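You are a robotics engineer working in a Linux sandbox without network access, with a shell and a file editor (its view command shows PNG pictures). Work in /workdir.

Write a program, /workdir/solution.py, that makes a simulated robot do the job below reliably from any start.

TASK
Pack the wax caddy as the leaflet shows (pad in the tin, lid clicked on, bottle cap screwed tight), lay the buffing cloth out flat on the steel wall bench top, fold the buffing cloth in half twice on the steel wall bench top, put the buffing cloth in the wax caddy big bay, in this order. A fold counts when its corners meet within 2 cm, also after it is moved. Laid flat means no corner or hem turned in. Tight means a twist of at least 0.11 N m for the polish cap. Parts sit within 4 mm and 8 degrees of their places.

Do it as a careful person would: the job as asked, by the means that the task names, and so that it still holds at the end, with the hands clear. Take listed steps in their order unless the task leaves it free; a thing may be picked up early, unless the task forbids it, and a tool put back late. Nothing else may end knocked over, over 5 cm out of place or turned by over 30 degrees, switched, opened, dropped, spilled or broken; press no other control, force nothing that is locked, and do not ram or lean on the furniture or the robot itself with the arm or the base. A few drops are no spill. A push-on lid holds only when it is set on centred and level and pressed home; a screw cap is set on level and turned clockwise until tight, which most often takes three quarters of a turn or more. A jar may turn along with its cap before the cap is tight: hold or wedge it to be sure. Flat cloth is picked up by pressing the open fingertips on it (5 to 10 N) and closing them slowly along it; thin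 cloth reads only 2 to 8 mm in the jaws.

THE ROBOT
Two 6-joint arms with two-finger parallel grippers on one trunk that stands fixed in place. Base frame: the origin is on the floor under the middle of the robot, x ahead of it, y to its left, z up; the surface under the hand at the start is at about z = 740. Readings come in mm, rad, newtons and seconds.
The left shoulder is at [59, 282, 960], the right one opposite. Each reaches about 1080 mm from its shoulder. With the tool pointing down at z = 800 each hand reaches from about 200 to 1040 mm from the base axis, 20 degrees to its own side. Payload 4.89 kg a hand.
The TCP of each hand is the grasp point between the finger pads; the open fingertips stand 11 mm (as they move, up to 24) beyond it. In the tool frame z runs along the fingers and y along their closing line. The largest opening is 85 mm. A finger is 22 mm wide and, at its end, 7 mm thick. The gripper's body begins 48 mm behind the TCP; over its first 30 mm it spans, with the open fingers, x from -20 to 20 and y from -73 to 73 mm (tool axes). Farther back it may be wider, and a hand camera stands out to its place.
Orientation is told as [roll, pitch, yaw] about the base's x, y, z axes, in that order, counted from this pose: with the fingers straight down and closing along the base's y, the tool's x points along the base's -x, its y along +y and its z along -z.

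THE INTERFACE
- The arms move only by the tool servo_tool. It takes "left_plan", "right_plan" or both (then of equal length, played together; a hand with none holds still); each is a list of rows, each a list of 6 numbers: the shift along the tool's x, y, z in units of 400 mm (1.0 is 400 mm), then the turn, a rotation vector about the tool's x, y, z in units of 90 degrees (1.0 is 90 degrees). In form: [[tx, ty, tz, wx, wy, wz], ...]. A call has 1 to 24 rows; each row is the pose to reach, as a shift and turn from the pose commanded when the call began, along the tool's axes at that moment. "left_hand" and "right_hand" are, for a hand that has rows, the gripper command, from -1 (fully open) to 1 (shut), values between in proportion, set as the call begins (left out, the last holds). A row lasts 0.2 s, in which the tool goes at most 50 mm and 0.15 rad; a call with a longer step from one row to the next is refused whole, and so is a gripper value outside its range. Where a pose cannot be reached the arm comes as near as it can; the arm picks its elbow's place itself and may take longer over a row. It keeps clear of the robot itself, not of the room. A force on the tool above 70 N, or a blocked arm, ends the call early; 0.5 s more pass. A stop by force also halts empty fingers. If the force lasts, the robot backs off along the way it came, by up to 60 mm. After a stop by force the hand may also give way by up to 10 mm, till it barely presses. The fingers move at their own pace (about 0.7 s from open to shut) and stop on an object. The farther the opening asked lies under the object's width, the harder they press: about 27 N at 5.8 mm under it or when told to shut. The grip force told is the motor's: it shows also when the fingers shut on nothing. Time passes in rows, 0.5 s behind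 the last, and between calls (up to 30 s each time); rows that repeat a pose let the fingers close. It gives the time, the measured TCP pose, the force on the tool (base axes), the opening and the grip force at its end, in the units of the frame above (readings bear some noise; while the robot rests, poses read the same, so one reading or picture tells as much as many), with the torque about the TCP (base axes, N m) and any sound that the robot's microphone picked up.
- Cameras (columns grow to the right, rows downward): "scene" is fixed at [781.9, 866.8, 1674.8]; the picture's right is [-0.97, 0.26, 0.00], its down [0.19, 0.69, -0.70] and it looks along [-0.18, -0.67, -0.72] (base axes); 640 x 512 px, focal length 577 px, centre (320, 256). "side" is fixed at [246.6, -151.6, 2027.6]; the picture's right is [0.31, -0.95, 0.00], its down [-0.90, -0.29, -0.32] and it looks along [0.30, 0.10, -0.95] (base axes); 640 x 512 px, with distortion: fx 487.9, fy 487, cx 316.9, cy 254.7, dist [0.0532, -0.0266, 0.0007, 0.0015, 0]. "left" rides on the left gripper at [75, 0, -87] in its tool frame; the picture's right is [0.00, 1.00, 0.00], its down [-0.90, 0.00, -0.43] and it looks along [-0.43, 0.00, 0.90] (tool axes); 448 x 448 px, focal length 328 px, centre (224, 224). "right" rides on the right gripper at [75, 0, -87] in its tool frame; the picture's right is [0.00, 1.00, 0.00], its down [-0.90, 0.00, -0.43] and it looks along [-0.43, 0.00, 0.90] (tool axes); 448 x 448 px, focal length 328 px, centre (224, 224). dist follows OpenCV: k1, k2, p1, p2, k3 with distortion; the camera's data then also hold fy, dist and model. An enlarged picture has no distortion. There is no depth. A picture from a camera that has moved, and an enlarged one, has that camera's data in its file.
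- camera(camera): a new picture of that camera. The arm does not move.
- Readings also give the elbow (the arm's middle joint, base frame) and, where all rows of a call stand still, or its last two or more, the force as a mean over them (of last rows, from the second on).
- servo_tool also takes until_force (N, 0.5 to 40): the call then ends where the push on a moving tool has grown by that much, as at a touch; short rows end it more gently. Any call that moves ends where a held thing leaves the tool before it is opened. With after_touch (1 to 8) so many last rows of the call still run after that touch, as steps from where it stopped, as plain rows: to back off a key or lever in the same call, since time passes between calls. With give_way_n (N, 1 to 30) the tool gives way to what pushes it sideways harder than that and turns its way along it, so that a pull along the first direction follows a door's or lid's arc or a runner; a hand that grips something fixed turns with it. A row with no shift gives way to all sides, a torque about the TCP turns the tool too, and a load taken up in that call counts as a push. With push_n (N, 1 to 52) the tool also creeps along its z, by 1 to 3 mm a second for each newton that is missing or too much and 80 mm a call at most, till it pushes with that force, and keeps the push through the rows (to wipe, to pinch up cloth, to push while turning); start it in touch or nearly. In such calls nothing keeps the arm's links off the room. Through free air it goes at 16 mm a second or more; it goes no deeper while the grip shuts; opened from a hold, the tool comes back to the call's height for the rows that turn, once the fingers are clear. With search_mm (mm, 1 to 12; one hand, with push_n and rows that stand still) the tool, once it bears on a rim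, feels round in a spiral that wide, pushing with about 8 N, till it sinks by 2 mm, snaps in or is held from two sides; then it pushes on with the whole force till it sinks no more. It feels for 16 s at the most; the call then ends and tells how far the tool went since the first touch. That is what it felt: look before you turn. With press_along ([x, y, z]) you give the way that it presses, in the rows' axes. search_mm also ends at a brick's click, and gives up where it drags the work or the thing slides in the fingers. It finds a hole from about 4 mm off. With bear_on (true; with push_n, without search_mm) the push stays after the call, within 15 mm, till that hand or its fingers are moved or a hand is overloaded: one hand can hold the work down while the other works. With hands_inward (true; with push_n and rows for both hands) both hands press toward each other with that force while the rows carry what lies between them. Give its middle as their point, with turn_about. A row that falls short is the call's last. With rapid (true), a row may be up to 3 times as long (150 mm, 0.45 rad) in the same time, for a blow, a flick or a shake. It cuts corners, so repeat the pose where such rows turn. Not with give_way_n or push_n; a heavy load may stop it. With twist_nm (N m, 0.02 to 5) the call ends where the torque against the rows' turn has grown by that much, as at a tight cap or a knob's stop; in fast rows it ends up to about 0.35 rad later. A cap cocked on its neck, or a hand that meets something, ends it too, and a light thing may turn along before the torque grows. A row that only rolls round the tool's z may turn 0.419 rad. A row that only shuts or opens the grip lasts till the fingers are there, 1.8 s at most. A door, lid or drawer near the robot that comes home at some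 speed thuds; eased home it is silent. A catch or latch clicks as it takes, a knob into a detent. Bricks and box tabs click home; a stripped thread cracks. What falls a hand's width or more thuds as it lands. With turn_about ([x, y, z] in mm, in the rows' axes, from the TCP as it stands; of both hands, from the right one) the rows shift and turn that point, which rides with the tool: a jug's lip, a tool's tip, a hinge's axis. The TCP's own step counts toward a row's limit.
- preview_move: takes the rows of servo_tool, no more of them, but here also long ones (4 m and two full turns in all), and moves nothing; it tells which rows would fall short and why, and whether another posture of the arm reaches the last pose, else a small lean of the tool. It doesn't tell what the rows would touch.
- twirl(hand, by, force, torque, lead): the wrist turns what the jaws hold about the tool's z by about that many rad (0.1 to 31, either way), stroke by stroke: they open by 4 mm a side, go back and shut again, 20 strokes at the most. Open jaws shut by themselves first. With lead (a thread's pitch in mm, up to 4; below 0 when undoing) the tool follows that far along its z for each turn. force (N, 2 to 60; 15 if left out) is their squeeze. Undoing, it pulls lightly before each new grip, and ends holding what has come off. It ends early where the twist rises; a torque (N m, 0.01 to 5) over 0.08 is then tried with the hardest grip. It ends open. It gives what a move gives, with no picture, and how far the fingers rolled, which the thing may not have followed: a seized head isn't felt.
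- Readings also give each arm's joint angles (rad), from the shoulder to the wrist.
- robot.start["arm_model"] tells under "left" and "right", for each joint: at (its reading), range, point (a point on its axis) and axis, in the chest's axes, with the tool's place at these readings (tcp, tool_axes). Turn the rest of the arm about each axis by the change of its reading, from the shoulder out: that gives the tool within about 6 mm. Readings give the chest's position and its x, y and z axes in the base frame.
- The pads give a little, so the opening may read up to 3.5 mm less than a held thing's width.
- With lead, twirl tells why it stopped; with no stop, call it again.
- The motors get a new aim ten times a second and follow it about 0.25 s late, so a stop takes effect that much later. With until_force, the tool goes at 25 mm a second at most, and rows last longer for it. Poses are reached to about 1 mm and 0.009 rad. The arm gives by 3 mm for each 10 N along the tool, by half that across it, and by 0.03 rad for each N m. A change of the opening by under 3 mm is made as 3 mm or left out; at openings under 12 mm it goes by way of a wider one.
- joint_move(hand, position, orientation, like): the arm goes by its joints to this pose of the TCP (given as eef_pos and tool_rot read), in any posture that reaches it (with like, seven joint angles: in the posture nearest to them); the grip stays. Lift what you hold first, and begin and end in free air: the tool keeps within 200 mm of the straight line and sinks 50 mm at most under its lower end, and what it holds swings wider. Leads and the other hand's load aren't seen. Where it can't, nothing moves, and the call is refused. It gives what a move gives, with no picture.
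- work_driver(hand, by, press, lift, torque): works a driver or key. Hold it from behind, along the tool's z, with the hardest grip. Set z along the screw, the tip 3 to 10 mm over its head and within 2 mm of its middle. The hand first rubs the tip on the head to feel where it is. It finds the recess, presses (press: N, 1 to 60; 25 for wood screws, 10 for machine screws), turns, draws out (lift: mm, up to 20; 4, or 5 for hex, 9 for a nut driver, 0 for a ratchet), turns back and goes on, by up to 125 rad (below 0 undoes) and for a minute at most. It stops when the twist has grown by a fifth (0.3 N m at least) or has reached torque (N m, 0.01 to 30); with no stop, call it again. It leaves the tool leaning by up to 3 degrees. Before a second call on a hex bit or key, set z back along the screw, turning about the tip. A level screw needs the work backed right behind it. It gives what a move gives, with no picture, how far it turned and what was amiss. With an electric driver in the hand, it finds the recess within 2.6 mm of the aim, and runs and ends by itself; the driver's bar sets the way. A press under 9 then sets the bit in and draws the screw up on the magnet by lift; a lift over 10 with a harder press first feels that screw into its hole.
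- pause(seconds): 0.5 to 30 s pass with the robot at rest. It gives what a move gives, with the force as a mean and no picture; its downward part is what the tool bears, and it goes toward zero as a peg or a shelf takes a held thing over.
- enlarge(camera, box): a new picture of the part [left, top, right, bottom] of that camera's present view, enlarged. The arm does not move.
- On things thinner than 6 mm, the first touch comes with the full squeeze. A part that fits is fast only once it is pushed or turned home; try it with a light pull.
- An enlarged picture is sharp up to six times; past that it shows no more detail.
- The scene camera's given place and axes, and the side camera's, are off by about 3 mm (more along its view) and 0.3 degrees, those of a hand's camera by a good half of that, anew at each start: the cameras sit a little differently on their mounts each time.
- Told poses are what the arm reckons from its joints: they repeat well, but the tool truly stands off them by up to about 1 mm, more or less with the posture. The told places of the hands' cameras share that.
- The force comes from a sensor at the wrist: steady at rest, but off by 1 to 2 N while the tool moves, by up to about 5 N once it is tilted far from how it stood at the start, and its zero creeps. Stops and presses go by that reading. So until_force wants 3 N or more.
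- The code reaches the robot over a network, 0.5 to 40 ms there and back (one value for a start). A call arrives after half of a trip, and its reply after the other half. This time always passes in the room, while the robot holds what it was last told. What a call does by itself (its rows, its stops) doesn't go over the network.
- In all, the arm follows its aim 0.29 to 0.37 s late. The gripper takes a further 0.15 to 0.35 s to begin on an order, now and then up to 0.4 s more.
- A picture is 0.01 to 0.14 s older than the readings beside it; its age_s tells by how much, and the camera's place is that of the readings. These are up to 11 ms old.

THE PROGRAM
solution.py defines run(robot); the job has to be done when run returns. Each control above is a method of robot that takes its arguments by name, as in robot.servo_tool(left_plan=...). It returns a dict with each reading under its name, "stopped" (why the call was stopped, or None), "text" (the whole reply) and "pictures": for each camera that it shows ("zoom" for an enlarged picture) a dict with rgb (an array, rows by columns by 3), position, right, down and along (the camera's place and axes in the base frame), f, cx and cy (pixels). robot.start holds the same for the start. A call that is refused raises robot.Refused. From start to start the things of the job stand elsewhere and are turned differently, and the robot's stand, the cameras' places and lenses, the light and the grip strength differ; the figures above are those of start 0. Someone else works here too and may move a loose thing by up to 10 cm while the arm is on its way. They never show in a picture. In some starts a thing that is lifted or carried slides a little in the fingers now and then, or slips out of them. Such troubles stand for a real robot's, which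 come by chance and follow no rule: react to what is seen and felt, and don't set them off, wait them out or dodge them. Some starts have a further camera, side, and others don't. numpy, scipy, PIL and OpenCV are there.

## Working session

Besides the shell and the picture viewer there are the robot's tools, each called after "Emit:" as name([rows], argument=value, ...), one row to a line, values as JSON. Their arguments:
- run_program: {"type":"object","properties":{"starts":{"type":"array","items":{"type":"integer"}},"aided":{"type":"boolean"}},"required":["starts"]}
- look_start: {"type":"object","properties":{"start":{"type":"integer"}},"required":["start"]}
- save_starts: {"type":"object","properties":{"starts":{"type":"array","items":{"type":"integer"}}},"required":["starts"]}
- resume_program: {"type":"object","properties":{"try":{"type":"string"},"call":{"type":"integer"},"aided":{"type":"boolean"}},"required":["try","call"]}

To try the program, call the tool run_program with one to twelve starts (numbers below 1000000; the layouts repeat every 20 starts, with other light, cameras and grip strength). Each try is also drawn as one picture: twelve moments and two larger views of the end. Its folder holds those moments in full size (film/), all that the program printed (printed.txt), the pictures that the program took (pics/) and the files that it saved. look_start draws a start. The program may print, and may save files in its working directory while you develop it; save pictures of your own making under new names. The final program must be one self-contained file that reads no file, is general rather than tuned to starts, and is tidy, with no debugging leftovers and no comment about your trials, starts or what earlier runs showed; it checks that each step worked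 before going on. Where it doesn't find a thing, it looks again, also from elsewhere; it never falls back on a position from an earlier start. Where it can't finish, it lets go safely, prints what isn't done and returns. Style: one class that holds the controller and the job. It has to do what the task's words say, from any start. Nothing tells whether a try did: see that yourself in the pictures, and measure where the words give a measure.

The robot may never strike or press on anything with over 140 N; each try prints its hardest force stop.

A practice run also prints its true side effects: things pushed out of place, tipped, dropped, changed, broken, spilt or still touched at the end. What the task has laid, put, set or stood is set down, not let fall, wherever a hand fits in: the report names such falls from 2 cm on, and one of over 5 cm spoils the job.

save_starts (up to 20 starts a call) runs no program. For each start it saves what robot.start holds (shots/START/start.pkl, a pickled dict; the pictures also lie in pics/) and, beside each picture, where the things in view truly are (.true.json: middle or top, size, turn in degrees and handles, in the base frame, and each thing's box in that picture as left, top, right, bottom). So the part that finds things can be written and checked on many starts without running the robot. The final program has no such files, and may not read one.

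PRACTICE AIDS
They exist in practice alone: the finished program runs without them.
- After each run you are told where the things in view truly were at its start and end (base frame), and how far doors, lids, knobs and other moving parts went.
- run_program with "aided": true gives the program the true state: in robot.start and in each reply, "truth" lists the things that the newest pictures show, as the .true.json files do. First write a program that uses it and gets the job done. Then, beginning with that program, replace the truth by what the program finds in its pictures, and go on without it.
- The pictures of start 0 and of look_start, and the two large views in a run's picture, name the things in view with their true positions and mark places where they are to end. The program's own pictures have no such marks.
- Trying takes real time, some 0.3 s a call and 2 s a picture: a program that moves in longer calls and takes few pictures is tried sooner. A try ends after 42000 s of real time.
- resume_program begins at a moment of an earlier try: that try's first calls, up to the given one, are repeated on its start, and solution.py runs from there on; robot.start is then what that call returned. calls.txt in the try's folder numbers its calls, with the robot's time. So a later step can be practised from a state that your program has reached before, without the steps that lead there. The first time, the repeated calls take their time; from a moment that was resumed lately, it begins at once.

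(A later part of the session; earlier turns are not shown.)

```bash
cd /workdir && ls && wc -l src/*.py && cat src/00_head.py src/10_motion.py
```

```text
__pycache__
cv1.py
exp.py
exps
lay.py
lg.py
lr.py
m1.png
m2.png
m3.png
mk.sh
mock.py
mock2.py
montage.py
off.py
pics
runs
shots
show_truth.py
solution.py
src
start0
t_corner.py
t_fit.py
t_fit2.py
t_flat.py
t_survey.py
tools.py
v
variants.txt
vg.py
vs.py
   57 src/00_head.py
  162 src/10_motion.py
   75 src/20_camera.py
  157 src/30_scene.py
  285 src/40_pack.py
  108 src/50_outline.py
  300 src/60_cloth.py
   58 src/dev.py
 1202 total
from collections import namedtuple

import cv2
import numpy as np
from scipy import ndimage
from scipy.optimize import least_squares
from scipy.spatial.transform import Rotation

HANDS = ("left", "right")
OTHER = {"left": "right", "right": "left"}
SIDE = {"left": 1, "right": -1}
ARM_BASE = {"left": np.array([60.0, 420.0]), "right": np.array([60.0, -420.0])}
PARKED = {"left": (400.0, 540.0), "right": (400.0, -390.0)}
REACH = 800.0
DOWN = np.diag([-1.0, 1.0, -1.0])
LENS = np.array([75.0, 0.0, -87.0])
TABLE = 740.0
QUARTER = np.pi / 2

# bite: how high over its foot the fingertips take a part. well, mouth, seat: where it goes,
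# the height at which its foot enters and the height at which it rests. yaw: of the hand there.
Part = namedtuple("Part", "width height bite well mouth seat yaw")
PARTS = {
    "tin": Part(56, 38, 21, "big well", 760, 744, 0.8),
    "pad": Part(44, 16, 6.5, "big well", 782, 778, 0.8),
    "lid": Part(58, 24, 8, "big well", 782, 775.5, 0.8),
    "bottle": Part(38, 89, 40, "middle well", 760, 744, -QUARTER),
    "cap": Part(25, 17, 4, "middle well", 833, 827, 2.55),
    "brush": Part(27, 76, 32, "small well", 760, 744, -QUARTER),
}
# What a thing shows from above: a circle's radius, the colour in it, and its depth under the top.
CIRCLES = {
    "tin": (26, "yellow", 0), "pad": (21.7, "orange", 0), "filled tin": (26, "orange", 0), "lid": (28.5, "dark", 0),
    "bottle": (18.6, "white", 19), "cap": (12.3, "green", 0), "brush": (12.7, "dark", 6),
    "big well": (29, "bluish", 0), "middle well": (20.2, "bluish", 0), "small well": (14.2, "bluish", 0),
}
# Places in the caddy, from its middle, along its long side and to the left of that.
CADDY = {"big well": (110, 67), "middle well": (110, -10.5), "small well": (110, -75), "bay": (-39, 0)}

CLOTH = 297.0
DIAGONALS = np.array([[1, 1], [-1, 1], [-1, -1], [1, -1]]) / np.sqrt(2)
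Corner = namedtuple("Corner", "xy inward index doubt")
PINCH = 36.0
# A fold is made by lifting the cloth at both ends of the crease. sides: the sides of the outline (left, near,
# right, far) that the left and the right hand take, insets: how far in, yaws: of the hands to the crease,
# turn: the crease's angle to the y axis, forward: the way in which the cloth is laid, lean: of the hands then,
# size and leeway: of the outline that it must give.
Fold = namedtuple("Fold", "layers sides insets yaws turn forward lean size leeway")
FOLDS = (
    Fold(1, (3, 1), (12, 12), (QUARTER, QUARTER), -QUARTER, np.array([0.0, -1.0]), 0.4, (302, 151), 7),
    Fold(2, (0, 2), (16, 8), (-QUARTER, QUARTER), 0.0, np.array([-1.0, 0.0]), 0.8, (154, 155), 13),
)


class Unfinished(Exception):
    """A step could not be done."""


class WaxKitJob:
    """Controller and job. A pose is [x, y, z, roll, pitch, yaw] in the base frame (mm, rad)."""

    def __init__(self, robot):
        self.robot = robot
        self.state = dict(robot.start)
        self.loose = {}
        self.packed = []
        self.caddy = {}
        self.leaflet = None
        self.cloth = None
        self.work = None
        self.lens_error = {hand: np.zeros(2) for hand in HANDS}

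    # ------------------------------------------------------------------ readings

    def note(self, reply):
        self.state.update(reply)
        return reply

    def pose(self, hand):
        """The measured pose, its yaw counted within the range of the last joint."""
        roll, pitch, yaw = self.state[hand + "_tool_rot"]
        heading = -SIDE[hand] * self.state[hand + "_joint angles"][0]
        return np.array([*self.state[hand + "_eef_pos"], roll, pitch, heading + self.wrap(yaw - heading)])

    def force(self, hand):
        return np.array(self.state[hand + "_contact_force"])

    def opening(self, hand):
        return self.state[hand + "_opening"]

    # ------------------------------------------------------------------ geometry

    @staticmethod
    def wrap(angle, period=2 * np.pi):
        return (angle + period / 2) % period - period / 2

    @staticmethod
    def unit(vector):
        return np.asarray(vector, float) / max(np.linalg.norm(vector), 1e-9)

    @staticmethod
    def turned(vectors, angle):
        return np.asarray(vectors, float) @ [[np.cos(angle), np.sin(angle)], [-np.sin(angle), np.cos(angle)]]

    @staticmethod
    def bearing(vector):
        return np.arctan2(vector[1], vector[0])

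    @staticmethod
    def axes(pose):
        return Rotation.from_euler("xyz", pose[3:]).as_matrix() @ DOWN

    @staticmethod
    def at(xy, z, yaw):
        return np.array([xy[0], xy[1], z, 0.0, 0.0, yaw])

    @staticmethod
    def tip(opening):
        """How far the fingertips stand beyond the TCP at this opening."""
        return 24.3 - 57.15 + np.sqrt(57.15 ** 2 - (opening / 2 - 6) ** 2)

    @staticmethod
    def heading(hand, xy):
        """The yaw at which the last joint is in the middle of its range when the hand is at xy."""
        ray = np.asarray(xy[:2]) - ARM_BASE[hand]
        return np.arctan2(ray[1], ray[0]) + SIDE[hand] * np.arcsin(min(1.0, 134 / np.linalg.norm(ray)))

    @staticmethod
    def stretch(hand, xy):
        return np.linalg.norm(np.asarray(xy[:2]) - ARM_BASE[hand])

    # -------------------------------------------------------------------- motion

    def play(self, tracks, grips=None, **options):
        """Runs equally long lists of poses, one for each hand that moves."""
        for hand, width in (grips or {}).items():
            options[hand + "_hand"] = float(np.clip(1 - width / 42.5, -1, 1))
        done, total = 0, len(next(iter(tracks.values())))
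        while True:
            starts = {hand: self.pose(hand) for hand in tracks}
            count = min(24, total - done)
            while count > 1 and any(abs(t[done + count - 1][5] - starts[h][5]) > 3.0 for h, t in tracks.items()):
                count -= 1
            for hand, track in tracks.items():
                back = self.axes(starts[hand]).T
                options[hand + "_plan"] = [
                    [*map(float, back @ (pose[:3] - starts[hand][:3]) / 400),
                     *map(float, Rotation.from_matrix(back @ self.axes(pose)).as_rotvec() / QUARTER)]
                    for pose in track[done:done + count]]
            reply = self.note(self.robot.servo_tool(**options))
            done += count
            if done == total or reply["stopped"]:
                return reply
            tracks = self.bridged(tracks, done, options.get("rapid", False))
            total = len(next(iter(tracks.values())))

    def bridged(self, tracks, done, rapid):
        """The tracks with rows added where a hand lags too far behind its next row."""
        rows = self.between({h: self.pose(h) for h in tracks}, {h: t[done] for h, t in tracks.items()},
                            140 if rapid else 48, 0.42 if rapid else 0.14)
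        return {hand: track[:done] + rows[hand] + track[done + 1:] for hand, track in tracks.items()}

    @staticmethod
    def between(starts, ends, step, turn):
        count = max(max(np.linalg.norm((ends[h] - starts[h])[:3]) / step,
                        np.linalg.norm((ends[h] - starts[h])[3:]) / turn) for h in starts)
        count = max(1, int(np.ceil(count)))
        return {h: list(np.linspace(starts[h], ends[h], count + 1)[1:]) for h in starts}

    def follow(self, paths, step=45.0, turn=0.14, hold=0, grips=None, **options):
        """Moves one or both hands through their waypoints in straight lines."""
        tracks = {hand: [] for hand in paths}
        last = {hand: self.pose(hand) for hand in paths}
        for index in range(max(map(len, paths.values()))):
            ends = {hand: np.array(path[min(index, len(path) - 1)], float) for hand, path in paths.items()}
            for hand, rows in self.between(last, ends, step, turn).items():
                tracks[hand] += rows
            last = ends
        return self.play({h: t + [t[-1]] * hold for h, t in tracks.items()}, grips, **options)

    def move(self, hand, *poses, grip=None, **options):
        return self.follow({hand: poses}, grips=None if grip is None else {hand: grip}, **options)

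    def fly(self, paths, grips=None):
        """A brisk move of empty hands through free air."""
        return self.follow(paths, step=90.0, turn=0.36, hold=1, grips=grips, rapid=True)

    def stand(self, grips, rows=1, **options):
        """Sets the grip of hands that stand still."""
        return self.play({hand: [self.pose(hand)] * rows for hand in grips}, grips, **options)

    def raised(self, hand, z):
        pose = self.pose(hand)
        pose[2] = max(pose[2], z)
        return pose

    def detour(self, hand, goal, z):
        """Waypoints up to height z, round the leaflet and on to the goal."""
        start = self.raised(hand, z)
        over = np.array([*goal[:2], max(z, goal[2]), *goal[3:]])
        way = [start, over, goal]
        if self.leaflet is not None and abs(start[1] - goal[1]) > 30:
            front, (right, left) = self.leaflet[:, 0].min() - 75, self.leaflet[:, 1]
            if min(start[1], goal[1]) < left + 100 and max(start[1], goal[1]) > right - 100:
                way[1:1] = [np.array([min(pose[0], front), *pose[1:]]) for pose in (start, over)]
        kept = [self.pose(hand)]
        for pose in way[:-1]:
            if min(np.abs(pose - other).max() for other in (kept[-1], goal)) > 3:
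                kept.append(pose)
        return kept[1:] + [goal]

    def travel(self, hand, goal, grip=None):
        """Takes an empty hand over everything that stands on the bench."""
        self.fly({hand: self.detour(hand, goal, 890)}, None if grip is None else {hand: grip})

    def park(self, hand):
        goal = self.at(PARKED[hand], 1040, 0.0)
        if np.linalg.norm((self.pose(hand) - goal)[:3]) > 20:
            self.travel(hand, goal)
```

```bash
cd /workdir && cat src/60_cloth.py
```

```text
    # --------------------------------------------------------- handling the cloth

    def leaning(self, xy, z, yaw, forward=(0, 0), lean=0.0):
        """The pose with the shut fingertips at xy and z and the hand leaning forward over them."""
        turn = Rotation.from_rotvec([-lean * forward[1], lean * forward[0], 0]) * Rotation.from_euler("z", yaw)
        roll, pitch, about = turn.as_euler("xyz")
        return np.array([*([*xy, z] + turn.apply([0, 0, self.tip(0)])), roll, pitch, yaw + self.wrap(about - yaw)])

    def abreast(self, way, width, deeper=0.0, **options):
        """Moves both hands, so far apart, through steps of (middle, z, turn of their line, yaws to it, lean).

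        deeper: by how much the left hand holds the cloth deeper than the right one."""
        paths = {hand: [self.leaning(middle + self.turned([0, SIDE[hand] * width / 2], turn), z, turn + yaws[index], *lean)
                        for middle, z, turn, yaws, *lean in way] for index, hand in enumerate(HANDS)}
        for pose in paths["left"]:
            pose[:3] += deeper * self.axes(pose)[:, 2]
        return self.follow(paths, **options)

    @staticmethod
    def elbow_room(turn):
        """How near the hands may come to each other when their line is turned so far from the y axis."""
        return 135 + 70 * np.sin(turn) ** 2

    def awkward(self, hand, xy, yaw):
        """By how much (mm) a hand on the bench there would overreach or crowd what stands near."""
        gap = np.maximum(*self.gaps(self.leaning(xy, TABLE, yaw), 40, self.obstacles("cloth"))).min()
        return (max(0, self.stretch(hand, xy) - REACH - 40) + max(0, 230 - xy[0]) + 3 * max(0, 5 - gap)
                + 200 * max(0, abs(yaw - self.heading(hand, xy)) - 2.8))

    def touch(self, spots, opening, push):
        """Presses the open fingertips on the cloth at {hand: (xy, yaw)}; False if a hand does not get there."""
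        grips = dict.fromkeys(spots, opening)
        hover = {hand: self.at(xy, 830, yaw) for hand, (xy, yaw) in spots.items()}
        self.fly({hand: self.detour(hand, pose, 900) for hand, pose in hover.items()}, grips)
        if any(np.linalg.norm((self.pose(hand) - pose)[:3]) > 8 for hand, pose in hover.items()):
            self.say("blocked")  # dev
            return False
        self.follow({hand: [self.at(xy, TABLE + 4 + self.tip(opening), yaw)] for hand, (xy, yaw) in spots.items()},
                    step=25)
        self.stand(grips, rows=3, push_n=push)
        return True

    def lift_off(self, hands):
        self.follow({hand: [self.raised(hand, 830)] for hand in hands}, step=25)

    def holds_cloth(self, hand):
        return 0.7 < self.opening(hand) < 20

    def pinch(self, spots, slack=None):
        """Pinches the cloth up at the spots, the hands first pushing it together by slack; False if one misses."""
        self.log("spots", {h: (xy.round(), round(float(np.degrees(y)))) for h, (xy, y) in spots.items()})  # dev
        if not self.touch(spots, PINCH, 7):
            return False
        if slack is not None:
            self.follow({hand: [self.pose(hand) - [*(SIDE[hand] * slack / 2), 0, 0, 0, 0]] for hand in HANDS},
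                        step=6, push_n=7)
        self.stand(dict.fromkeys(spots, 0), rows=2, push_n=7)
        self.say("shut", spots)  # dev
        if all(map(self.holds_cloth, spots)):
            return True
        self.unpinch(spots)
        return False

    def unpinch(self, hands):
        """Opens the pressing fingertips, which smooths out what they gathered, and lifts them off."""
        self.stand(dict.fromkeys(hands, PINCH + 6), rows=3, push_n=5)
        self.lift_off(hands)

    # ---------------------------------------------------------------- laying flat

    def trail(self, hand, body):
        """Hangs the cloth from one hand and lays it down by drawing it over the bench; body: where it lay."""
        start = self.pose(hand)

        def plan(forward):
            yaw = start[5] + self.wrap(self.bearing(-forward) - self.bearing(body))
            ends = self.work - 260 * forward, self.work + 230 * forward
            return 20 * abs(yaw - start[5]) + sum(self.awkward(hand, xy, yaw) for xy in ends), yaw, forward, *ends
        _, yaw, forward, first, last = min(map(plan, DIAGONALS), key=lambda option: option[0])
        self.move(hand, self.raised(hand, 860), *self.detour(hand, self.at(first, 1130, yaw), 1130),
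                  self.at(first + 30 * forward, 1080, yaw), self.at(last - 60 * forward, 800, yaw),
                  self.at(last, 770, yaw), step=40)
        self.say("trailed %s" % forward, [hand])  # dev
        self.stand({hand: 46})
        self.lift_off([hand])
        return last + 30 * forward

    def hoist(self, corner, inset):
        """Shakes the cloth out by one point; gives where that comes to lie, or None."""
        xy = corner.xy + (inset + 6) * corner.inward
        yaw = self.wrap(self.bearing(corner.inward) - QUARTER, np.pi)
        hand = min(HANDS, key=lambda hand: self.stretch(hand, xy) + 10 * self.awkward(hand, xy, yaw))
        self.park(OTHER[hand])
        return self.trail(hand, corner.inward) if self.pinch({hand: (xy, yaw)}) else None

    def hem_hold(self, left, right, inset):
        """How to take two corners as the ends of one hem: a cost, the spots, and the side (x) the cloth lies on."""
        across = left.xy - right.xy
        turn = self.wrap(self.bearing(across) - QUARTER)
        side = 1 if self.turned(across, -QUARTER) @ (left.inward + right.inward) > 0 else -1
        spots, cost = {}, 3 * max(0, abs(turn) - 1.3) + max(0, np.linalg.norm(across) - CLOTH - 8)
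        for hand, corner in zip(HANDS, (left, right)):
            body, along = (self.turned(corner.inward, sense * SIDE[hand] * side * np.pi / 4) for sense in (1, -1))
            twist = self.wrap(self.bearing(side * body) - turn)
            spots[hand] = corner.xy + inset * along + 0.4 * inset * body, turn + twist
            cost += 0.6 * abs(twist) + self.awkward(hand, *spots[hand]) / 8
        crowding = self.elbow_room(turn) + 10 - np.linalg.norm(spots["left"][0] - spots["right"][0])
        return cost + max(0, crowding) / 6, spots, side

    def take_hem(self, spots):
        """Pinches a hem at both spots, lifts it and draws it taut; gives its width, or None if it is no hem."""
        across = spots["left"][0] - spots["right"][0]
        turn = self.wrap(self.bearing(across) - QUARTER)
        excess = np.linalg.norm(across) - max(195, self.elbow_room(turn) + 5)
        if not self.pinch(spots, excess * self.unit(across) if excess > 5 else None):
            return None
        left, right = (self.pose(hand) for hand in HANDS)
        middle, twists = (left + right)[:2] / 2, np.array([left[5], right[5]]) - turn
        way = [(middle + (self.work - middle) * done, z, turn * (1 - done), twists * (1 - done))
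               for done, z in ((0, 836), (0, 1036), (0.33, 1066), (0.67, 1066), (1, 1066))]
        self.abreast(way, max(self.elbow_room(turn), 0.95 * np.linalg.norm((left - right)[:2])), step=40)
        self.say("lifted")  # dev
        if self.pose("left")[2] < 800:
            self.unpinch(HANDS)
            return None
        if all(map(self.holds_cloth, HANDS)) and not self.state["stopped"]:
            self.abreast(way[-1:], 262, step=5, until_force=3)
            width = np.linalg.norm((self.pose("left") - self.pose("right"))[:2]) - 8
            self.say("taut %.0f" % (width + 8))  # dev
            if width < 248 and all(map(self.holds_cloth, HANDS)):
                return width
        hand = "left" if self.holds_cloth("left") else "right"
        self.stand({OTHER[hand]: 40})
        self.park(OTHER[hand])
        self.trail(hand, self.work - self.pose(hand)[:2])
        return None

    def spread(self, width, side, turned_over):
        """Lays the hanging cloth down so that it trails behind the held hem on this side (x)."""
        self.abreast([(self.work + (side * x, 0), z, 0, (0, 0))
                      for x, z in ((190, 1066), (170, 1010), (-95, 790), (-195, 770), (-195, 741 + 14 * turned_over))],
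                     width, step=35)
        if turned_over:
            self.stand(dict.fromkeys(HANDS, 40))
        else:
            self.stand(dict.fromkeys(HANDS, 40), rows=3, push_n=5)
            self.follow({hand: [self.pose(hand) + [0, SIDE[hand] * 23, 0, 0, 0, 0]] for hand in HANDS}, step=6, push_n=5)
        self.lift_off(HANDS)

    def haul(self, side):
        """Draws the cloth back by its trailing corners, which pulls out the wrinkles that the fingers left."""
        ways = {hand: np.array([side, SIDE[hand]]) for hand in HANDS}
        spots = {hand: (self.cloth[(self.cloth @ way).argmax()] - 20 * way, 0.0) for hand, way in ways.items()}
        room = min(110, min(195 - side * (xy[0] - self.work[0]) for xy, _ in spots.values()))
        if room > 20 and self.touch(spots, 10, 5):
            self.follow({hand: [self.pose(hand) + [side * room, 3 * SIDE[hand], 0, 0, 0, 0]] for hand in HANDS},
                        step=12, push_n=5)
            self.lift_off(HANDS)

    def flatten(self):
        """Works the cloth by its free corners till it is seen to lie flat.

        Corners that still lie tucked under after the cloth was spread are freed by turning it over."""
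        around, tried, trailing, last = self.cloth.mean(0), [], 0, None
        for _ in range(self.ROUNDS):
            corners = self.view_cloth(around)
            self.viewed(corners)  # dev
            if self.lies_flat(corners):
                return
            around = self.work
            if last == "spread" and self.share() > 0.85 and sum(corner.doubt < 4 for corner in corners) > 3:
                self.log("HAUL")  # dev
                self.haul(trailing)
                last = "hauled"
                continue
            corners = [corner._replace(doubt=corner.doubt + 2 * sum(np.linalg.norm(corner.xy - xy) < 30 for xy in tried))
                       for corner in corners]
            inset = 30 + 5 * (len(tried) % 3)
            holds = [(left, right, *self.hem_hold(left, right, inset))
                     for left in corners for right in corners if left is not right]
            left, right, cost, spots, side = min(holds, key=lambda hold: hold[0].doubt + hold[1].doubt + hold[2])
            self.log("pair %.1f %.1f + %.1f" % (left.doubt, right.doubt, cost), left.xy, right.xy, side)  # dev
            if left.doubt + right.doubt + cost < 5 + 3 * (self.share() > 0.7):
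                turn_over = last in ("spread", "hauled") and any(
                    trailing * (corner.xy - self.cloth.mean(0))[0] < 0 for corner in (left, right))
                self.log("FLIP" if turn_over else "SPREAD")  # dev
                width = self.take_hem(spots)
                if width:
                    tried, trailing, last = [], -side if turn_over else side, "turned over" if turn_over else "spread"
                    self.spread(width, trailing, turn_over)
                    continue
                tried.append(max(left, right, key=lambda corner: corner.doubt).xy)
            else:
                corner = min(corners, key=lambda corner: corner.doubt)
                self.log("HOIST", corner.xy, round(corner.doubt, 1))  # dev
                laid = self.hoist(corner, inset)
                if laid is not None:
                    tried, last = [laid] * (1 + sum(np.linalg.norm(corner.xy - xy) < 30 for xy in tried)), None
                    continue
                tried.append(corner.xy)
            around = self.cloth.mean(0)
        raise Unfinished("the cloth could not be laid flat")

    # -------------------------------------------------------- folding and stowing

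    def regrip(self, xy, yaw):
        """Raises the pinched crease to a ridge and takes that deeper with the left hand, so that both layers
        are held; gives how much deeper."""
        for rise in (28, 10, 10):
            self.follow({hand: [self.pose(hand) + [0, 0, rise, 0, 0, 0]] for hand in HANDS}, step=12)
            self.peek("raised")  # dev
            self.stand({"left": 50})
            self.move("left", self.at(xy, TABLE + 10 + self.tip(0), yaw), step=12)
            self.stand({"left": 0})
            self.peek("regripped")  # dev
            if self.opening("left") > 3.05:
                break
        return self.pose("right")[2] - self.pose("left")[2]

    def fold(self, fold, middles):
        """Lifts the cloth at the crease till both halves hang, and lays them down by drawing them forward."""
        left, right = middles[list(fold.sides)]
        along = self.unit(left - right)
        turn = self.wrap(self.bearing(along) - QUARTER)
        ends = left - fold.insets[0] * along, right + fold.insets[1] * along
        spots = {hand: (xy, turn + yaw) for hand, xy, yaw in zip(HANDS, ends, fold.yaws)}
        if not self.pinch(spots):
            return False
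        deeper = self.regrip(*spots["left"]) if fold.layers > 1 else 0.0
        hang, low = (CLOTH - PINCH) / 2, deeper * np.cos(fold.lean)
        last = self.work + (CLOTH / 4 - PINCH / 2) * fold.forward
        way = [(np.mean(ends, 0), TABLE + hang + 25, turn, fold.yaws)]
        way += [(last - back * fold.forward, TABLE + z, fold.turn, fold.yaws, fold.forward, lean * fold.lean)
                for back, z, lean in ((hang + 110, hang + 25, 0), (hang + 85, hang - 5, 0),
                                      (hang - 20, 0.4 * hang + low / 2, 0.7), (25, 25 + low, 1), (0, 10 + low, 1))]
        self.abreast(way[:2], np.linalg.norm(ends[0] - ends[1]) + 1, deeper, step=25); way = way[2:]; self.peek("hung")  # dev
        self.abreast(way, np.linalg.norm(ends[0] - ends[1]) + 1, deeper, step=25)
        self.say("folded"); self.peek("laid")  # dev
        self.stand(dict.fromkeys(HANDS, 24))
        back_off = (deeper + 22) * np.array([*(np.sin(fold.lean) * fold.forward), np.cos(fold.lean), 0, 0, 0])
        self.follow({hand: [self.pose(hand) + back_off + [0, 0, up, 0, 0, 0] for up in (0, 60)] for hand in HANDS}, step=20)
        return True

    def fold_twice(self):
        """Folds the flat cloth; gives the middles of its sides, or None if a fold does not measure right."""
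        middles, _ = self.gauge("left", self.cloth.mean(0), 210)
        for fold, hand, half in zip(FOLDS, HANDS, (210, 140)):
            for _ in range(3):
                if middles is None or self.fold(fold, middles):
                    break
                middles, _ = self.gauge("left", self.cloth.mean(0), 210)
            middles, size = self.gauge(hand, self.work, half)
            if np.abs(size - fold.size).max() > fold.leeway:
                return None
        return middles

    def stow(self, middles, heel):
        """Takes the folded cloth by the corner where all its layers join, the one nearest to heel, and draws it
        cornerwise over the caddy's rim into the bay; gives where that corner then is."""
        centre = middles.mean(0)
        heel = min(middles + np.roll(middles, 1, 0) - centre, key=lambda xy: np.linalg.norm(xy - heel))
        ahead, forward = self.unit(heel - centre), DIAGONALS[3]
        start, end = heel - 34 * ahead, self.caddy["bay"] + 64 * forward
        if not self.pinch({"right": (start, self.bearing(-ahead))}):
            return heel
        turns = [start, end - np.clip((end - start) @ forward, 0, 330) * forward, end]
        tail, way = centre, [self.leaning(start, TABLE + 20, self.bearing(-ahead))]
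        for first, second in zip(turns, turns[1:]):
            for xy in np.linspace(first, second, int(np.linalg.norm(second - first) / 20) + 2)[1:]:
                tail = xy + 70 * self.unit(tail - xy)
                z = np.interp(np.linalg.norm(xy - end), (0, 60, 260, 330), (760, 800, 800, 760))
                way.append(self.leaning(xy, z, self.bearing(tail - xy)))
        self.move("right", *way, self.leaning(end, 750, way[-1][5]), step=25)
        self.say("in bay", ["right"])  # dev
        heel = self.pose("right")[:2] + 34 * forward
        self.unpinch(["right"])
        return heel

    def fold_cloth(self):
        """Lays the cloth flat and folds it, anew if a fold goes wrong; gives the middles of its sides."""
        self.work = np.array([min(760, self.leaflet[:, 0].min() - 45) - 195, max(self.caddy["bay"][1] + 380, 10)])
        for _ in range(self.REFOLDS):
            self.flatten()
            middles = self.fold_twice()
            if middles is not None:
                return middles
            self.log("REFOLD")  # dev
        raise Unfinished("the cloth's corners would not meet")

    def stow_cloth(self, middles):
        heel = middles.mean(0) + 100 * sum(fold.forward for fold in FOLDS)
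        for _ in range(3):
            heel = self.stow(middles, heel)
            middles, size = self.gauge("right", self.spot_cloth("right", heel, 310)[1], 140)
            if middles is None or size.max() > 180:
                break
            if np.abs(self.cloth - self.caddy["bay"]).max() < 108:
                return
        raise Unfinished("the cloth does not lie folded in the bay")
```

```bash
cd /workdir && cat src/50_outline.py src/dev.py
```

```text
    # ----------------------------------------------------------- seeing the cloth

    def trace(self, views, middle, half):
        """The cloth's outline, anticlockwise in steps of 1 mm, and its height, from the shift between views."""
        points = self.grid(middle - half, middle + half, 1.0)
        tints = np.array([self.tint(cv2.GaussianBlur(self.sample(pic, points, TABLE + 1), (0, 0), 0.8), "purple")
                          for pic in views])
        merged = self.mean_seen(tints)
        cells = self.outline(merged > 0.5).astype(float)
        if len(cells) < 200:
            raise Unfinished("the cloth was lost from view")
        if cv2.contourArea(cells.astype(np.float32), True) < 0:
            cells = cells[::-1]
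        cells = ndimage.gaussian_filter1d(cells, 1.2, axis=0, mode="wrap")
        run = np.cumsum(np.linalg.norm(cells - np.roll(cells, 1, 0), axis=1))
        cells = np.stack([np.interp(np.arange(run[-1]), run, column, period=run[-1]) for column in cells.T], -1)
        outward = self.turned(np.roll(cells, -3, 0) - np.roll(cells, 3, 0), -QUARTER)
        outward /= np.linalg.norm(outward, axis=1, keepdims=True) + 1e-6
        cells += 0.5 * outward
        shifts, slants = [], []
        for pic, tint in zip(views, tints):
            mask = np.zeros(merged.shape, np.uint8)
            cv2.fillPoly(mask, [self.outline(np.where(np.isnan(tint), merged, tint) > 0.5)[:, ::-1].copy()], 1)
            depth = cv2.distanceTransform(mask, cv2.DIST_L2, 5) - cv2.distanceTransform(1 - mask, cv2.DIST_L2, 5)
            shifts.append(ndimage.map_coordinates(cv2.GaussianBlur(depth, (0, 0), 1), cells.T, order=1))
            slants.append(((points[0, 0] + cells - pic["position"][:2]) * outward).sum(1) / (pic["position"][2] - TABLE))
        slants = np.array(slants) - np.mean(slants, 0)
        heights = (np.array(shifts) * slants).sum(0) / ((slants ** 2).sum(0) + 1e-6)
        return points[0, 0] + cells, heights - np.clip(np.percentile(heights, 15), -3, 2)

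    def corners(self, border, heights):
        """The points of the outline; doubt is small where it is square, sharp and low, as a free corner is."""
        count = len(border)
        ahead, behind = np.roll(border, -14, 0) - border, border - np.roll(border, 14, 0)
        bend = self.wrap(self.bearing(ahead.T) - self.bearing(behind.T))
        found = []
        for index in np.nonzero((bend == ndimage.maximum_filter1d(bend, 41, mode="wrap")) & (bend > 0.5))[0]:
            legs = [border[(index + side * np.arange(5, 26)) % count] for side in (1, -1)]
            ways = [self.unit(leg[11:].mean(0) - leg[:10].mean(0)) for leg in legs]
            crooked = max(np.std(leg @ self.turned(way, QUARTER)) for leg, way in zip(legs, ways))
            angle = self.wrap(self.bearing(ways[1]) - self.bearing(ways[0]) - QUARTER)
            inward = self.turned(ways[0], (angle + QUARTER) / 2)
            near, far = (np.clip(heights[(index + np.arange(-span, span + 1)) % count], 0, 20).mean() for span in (12, 40))
            doubt = abs(angle) / 0.35 + near / 3 + far / 8 + crooked / 1.5
            found.append(Corner(border[index] - 1.5 * inward, inward, index, doubt))
        return found

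    def share(self):
        """How much of the cloth's area its outline holds."""
        return cv2.contourArea(self.cloth.astype(np.float32)) / CLOTH ** 2

    def lies_flat(self, corners):
        """Tells whether the outline is the whole square, with four free corners and no dent in a hem."""
        best = sorted(sorted(corners, key=lambda corner: corner.doubt)[:4], key=lambda corner: corner.index)
        if len(best) < 4 or max(corner.doubt for corner in best) > 3.2 or self.share() < 0.975:
            return False
        square = np.array([corner.xy for corner in best], np.float32)
        dent = max(cv2.pointPolygonTest(square, tuple(xy), True) for xy in self.cloth[::4])
        self.log("flat?", round(dent, 1), np.linalg.norm(square - np.roll(square, 1, 0), axis=1))  # dev
        return dent < 8 and np.linalg.norm(square - np.roll(square, 1, 0), axis=1).min() > CLOTH - 15

    def spot_cloth(self, hand, around, half):
        """Looks down on where the cloth should be, or searches the bench; gives the picture and its middle."""
        for _ in range(4):
            self.fly({hand: self.detour(hand, self.eye(around, 520), 900),
                      OTHER[hand]: self.detour(OTHER[hand], self.at(PARKED[OTHER[hand]], 1040, 0.0), 900)}, {hand: 85})
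            pic = self.picture(hand, [*around, TABLE], half)
            found = self.find_heap([pic])
            if not found:
                self.survey([])
            middle = (self.cloth.min(0) + self.cloth.max(0)) / 2
            if found and np.abs(self.cloth - around).max() < half - 15:
                return pic, middle
            around, half = middle, 310
        raise Unfinished("the cloth could not be seen as a whole")

    def view_cloth(self, around):
        """Traces the cloth from above and from four sides; gives the points of its outline."""
        pic, middle = self.spot_cloth("left", around, 310)
        views = [pic]
        for offset in ((-190, 0), (0, -190), (190, 0), (0, 190)):
            self.fly({"left": [self.eye(middle, 410, offset)]})
            views.append(self.picture("left", [*middle, TABLE], 250))
        self.cloth, heights = self.trace(views, middle, 270)
        return self.corners(self.cloth, heights)

    def gauge(self, hand, around, half):
        """Measures the flat or folded cloth: the middles of its left, near, right and far side, and its size.

        The two views are half a turn apart, so that the camera's own error cancels."""
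        middles, sizes = [], []
        for yaw in (QUARTER, -QUARTER):
            self.fly({hand: self.detour(hand, self.eye(around, 200 + 1.5 * half, yaw=yaw), 900),
                      OTHER[hand]: self.detour(OTHER[hand], self.at(PARKED[OTHER[hand]], 1040, 0.0), 900)}, {hand: 85})
            self.note(self.robot.pause(seconds=0.5))
            pic = self.picture(hand, [*around, TABLE], half)
            if not self.find_heap([pic]):
                return None, np.zeros(2)
            self.cloth = self.trace([pic], around, half)[0]
            angle = self.wrap(np.radians(cv2.minAreaRect(self.cloth.astype(np.float32))[2]), QUARTER)
            square = self.turned(self.cloth, -angle)
            tips = square[(square @ DIAGONALS.T).argmax(0)]
            halves = (tips + np.roll(tips, -1, 0)) / 2
            middles.append(self.cloth[np.linalg.norm(square - halves[:, None], axis=2).argmin(1)])
            sizes.append(np.ptp(square, axis=0))
        self.gauged(middles, sizes)  # dev
        return np.mean(middles, 0), np.mean(sizes, 0)


import time, json
TRUE={'tin':'paste wax tin','pad':'applicator pad','lid':'wax tin lid','bottle':'polish bottle','cap':'polish cap','brush':'detail brush'}
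class Dev(WaxKitJob):
    def __init__(s, robot):
        super().__init__(robot); s.T0=time.time(); s.f=open('log.txt','a'); s.T={}; s.n=0; s.tag='x'; s.note(robot.start)
        if 'left_eef_pos' not in s.state: s.note(robot.pause(seconds=.5))
    def note(s,r):
        for t in r.get('truth') or []: s.T[t['name']]=t
        return super().note(r)
    def log(s,*a):
        np.set_printoptions(precision=1,suppress=True,linewidth=250)
        print('[%4.0f %5.1f]'%(time.time()-s.T0,s.state['t']),*a,file=s.f,flush=True)
    def truth(s,name):
        for t in s.state.get('truth') or []:
            if t['name']==TRUE.get(name,name): return t
    def say(s,tag,hands=HANDS):
        st=s.state
        s.log(tag,*[f"| {h[0]} {st[h+'_eef_pos']} F{st[h+'_contact_force']} o{st[h+'_opening']} g{st[h+'_grip_force']}" for h in hands],(st['stopped'] or '')[:70],[l for l in st['text'].split('\n') if 'heard' in l] or '')
    def picture(s,hand,around=None,half=None):
        import inspect
        pic=super().picture(hand,around,half); s.n+=1
        fr=inspect.stack()[1]; 
        for fr in inspect.stack()[1:]:
            if not fr.function.startswith('<'): break
        name='p%03d_%s_%s'%(s.n,fr.function,str(fr.frame.f_locals.get('name','')).replace(' ',''))
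        d={k:(v.tolist() if isinstance(v,np.ndarray) else v) for k,v in pic.items() if k not in('rgb','image')}
        d.update(truth=s.state.get('truth'),cloth=s.truth('buffing cloth'),known=s.T,hand=hand,pose=s.pose(hand).tolist(),opening=s.opening(hand),t=s.state['t'],around=None if around is None else [float(v) for v in around])
        cv2.imwrite(name+'.png',pic['rgb'][:,:,::-1]); json.dump(d,open(name+'.json','w')); return pic
    def true_at(s,name):
        t=s.truth(name.replace('filled ','')); return t and (t['centre'],t['tilt'])
    def in_hand(s,hand,name): return ''
    def own(s):
        c=s.T.get('buffing cloth'); return None if c is None else np.array(c['own_corners'])
    def viewed(s,corners):
        c=s.T.get('buffing cloth')
        if c is None: s.log('VIEW %.3f'%s.share(),sorted(round(float(k.doubt),1) for k in corners)[:5]); return
        O=s.own(); f=lambda k:(lambda d:'%.1f%s'%(k.doubt,'T%d'%d.argmin() if d.min()<9 else ''))(np.linalg.norm(O[:,:2]-k.xy,axis=1))
        s.log('VIEW p%d %.3f'%(s.n-4,s.share()),c['lies_open'],c['top_z'],' '.join(f(k) for k in sorted(corners,key=lambda k:k.doubt)[:5]),O.astype(int).tolist())
    def gauged(s,middles,sizes):
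        O=s.own()
        if O is None: s.log('GAUGE',np.mean(sizes,0)); return
        s.log('GAUGE p%d'%(s.n-1),'size',np.mean(sizes,0),'spread %.0f'%np.linalg.norm(O-O[:,None],axis=2).max(),O.astype(int).tolist(),'mid',np.mean(middles,0).round(1).tolist(),'diff',np.mean(middles[0]-middles[1],0))
    ROUNDS=14; REFOLDS=2
    def peek(s,name):
        s.picture('left',s.pose('left')[:3]+[0,14,-20],48); s.say(name); O=s.own()
        if O is not None and s.truth('buffing cloth'): s.log('  ',name,O.astype(int).tolist(),s.T['buffing cloth']['top_z'])
    def sweep(s):
        s.survey([]); by=s.caddy['bay'][1]+335
        for i,n in enumerate(['bottle','brush','tin','lid','pad','cap']):
            if n in s.packed or TRUE[n] not in s.T: continue
            t=s.T[TRUE[n]]; p=t['centre']; d=t['size'][0]; z=max(747,740+t['size'][2]-25)+s.tip(d); h='left' if p[1]>60 else 'right'
            if p[1]<by-215 and p[0]>s.caddy['bay'][0]-110: continue
            s.park(OTHER[h]); s.travel(h,s.at(p,880,0),d+22); s.move(h,s.at(p,z,0)); s.stand({h:0})
            q=[420+30*i,by+700] if h=='left' else [330,by-680]
            s.fly({h:[s.at(p,900,0),s.at(q,900,0)]}); s.stand({h:85})
        s.loose={}; s.log('swept')
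```

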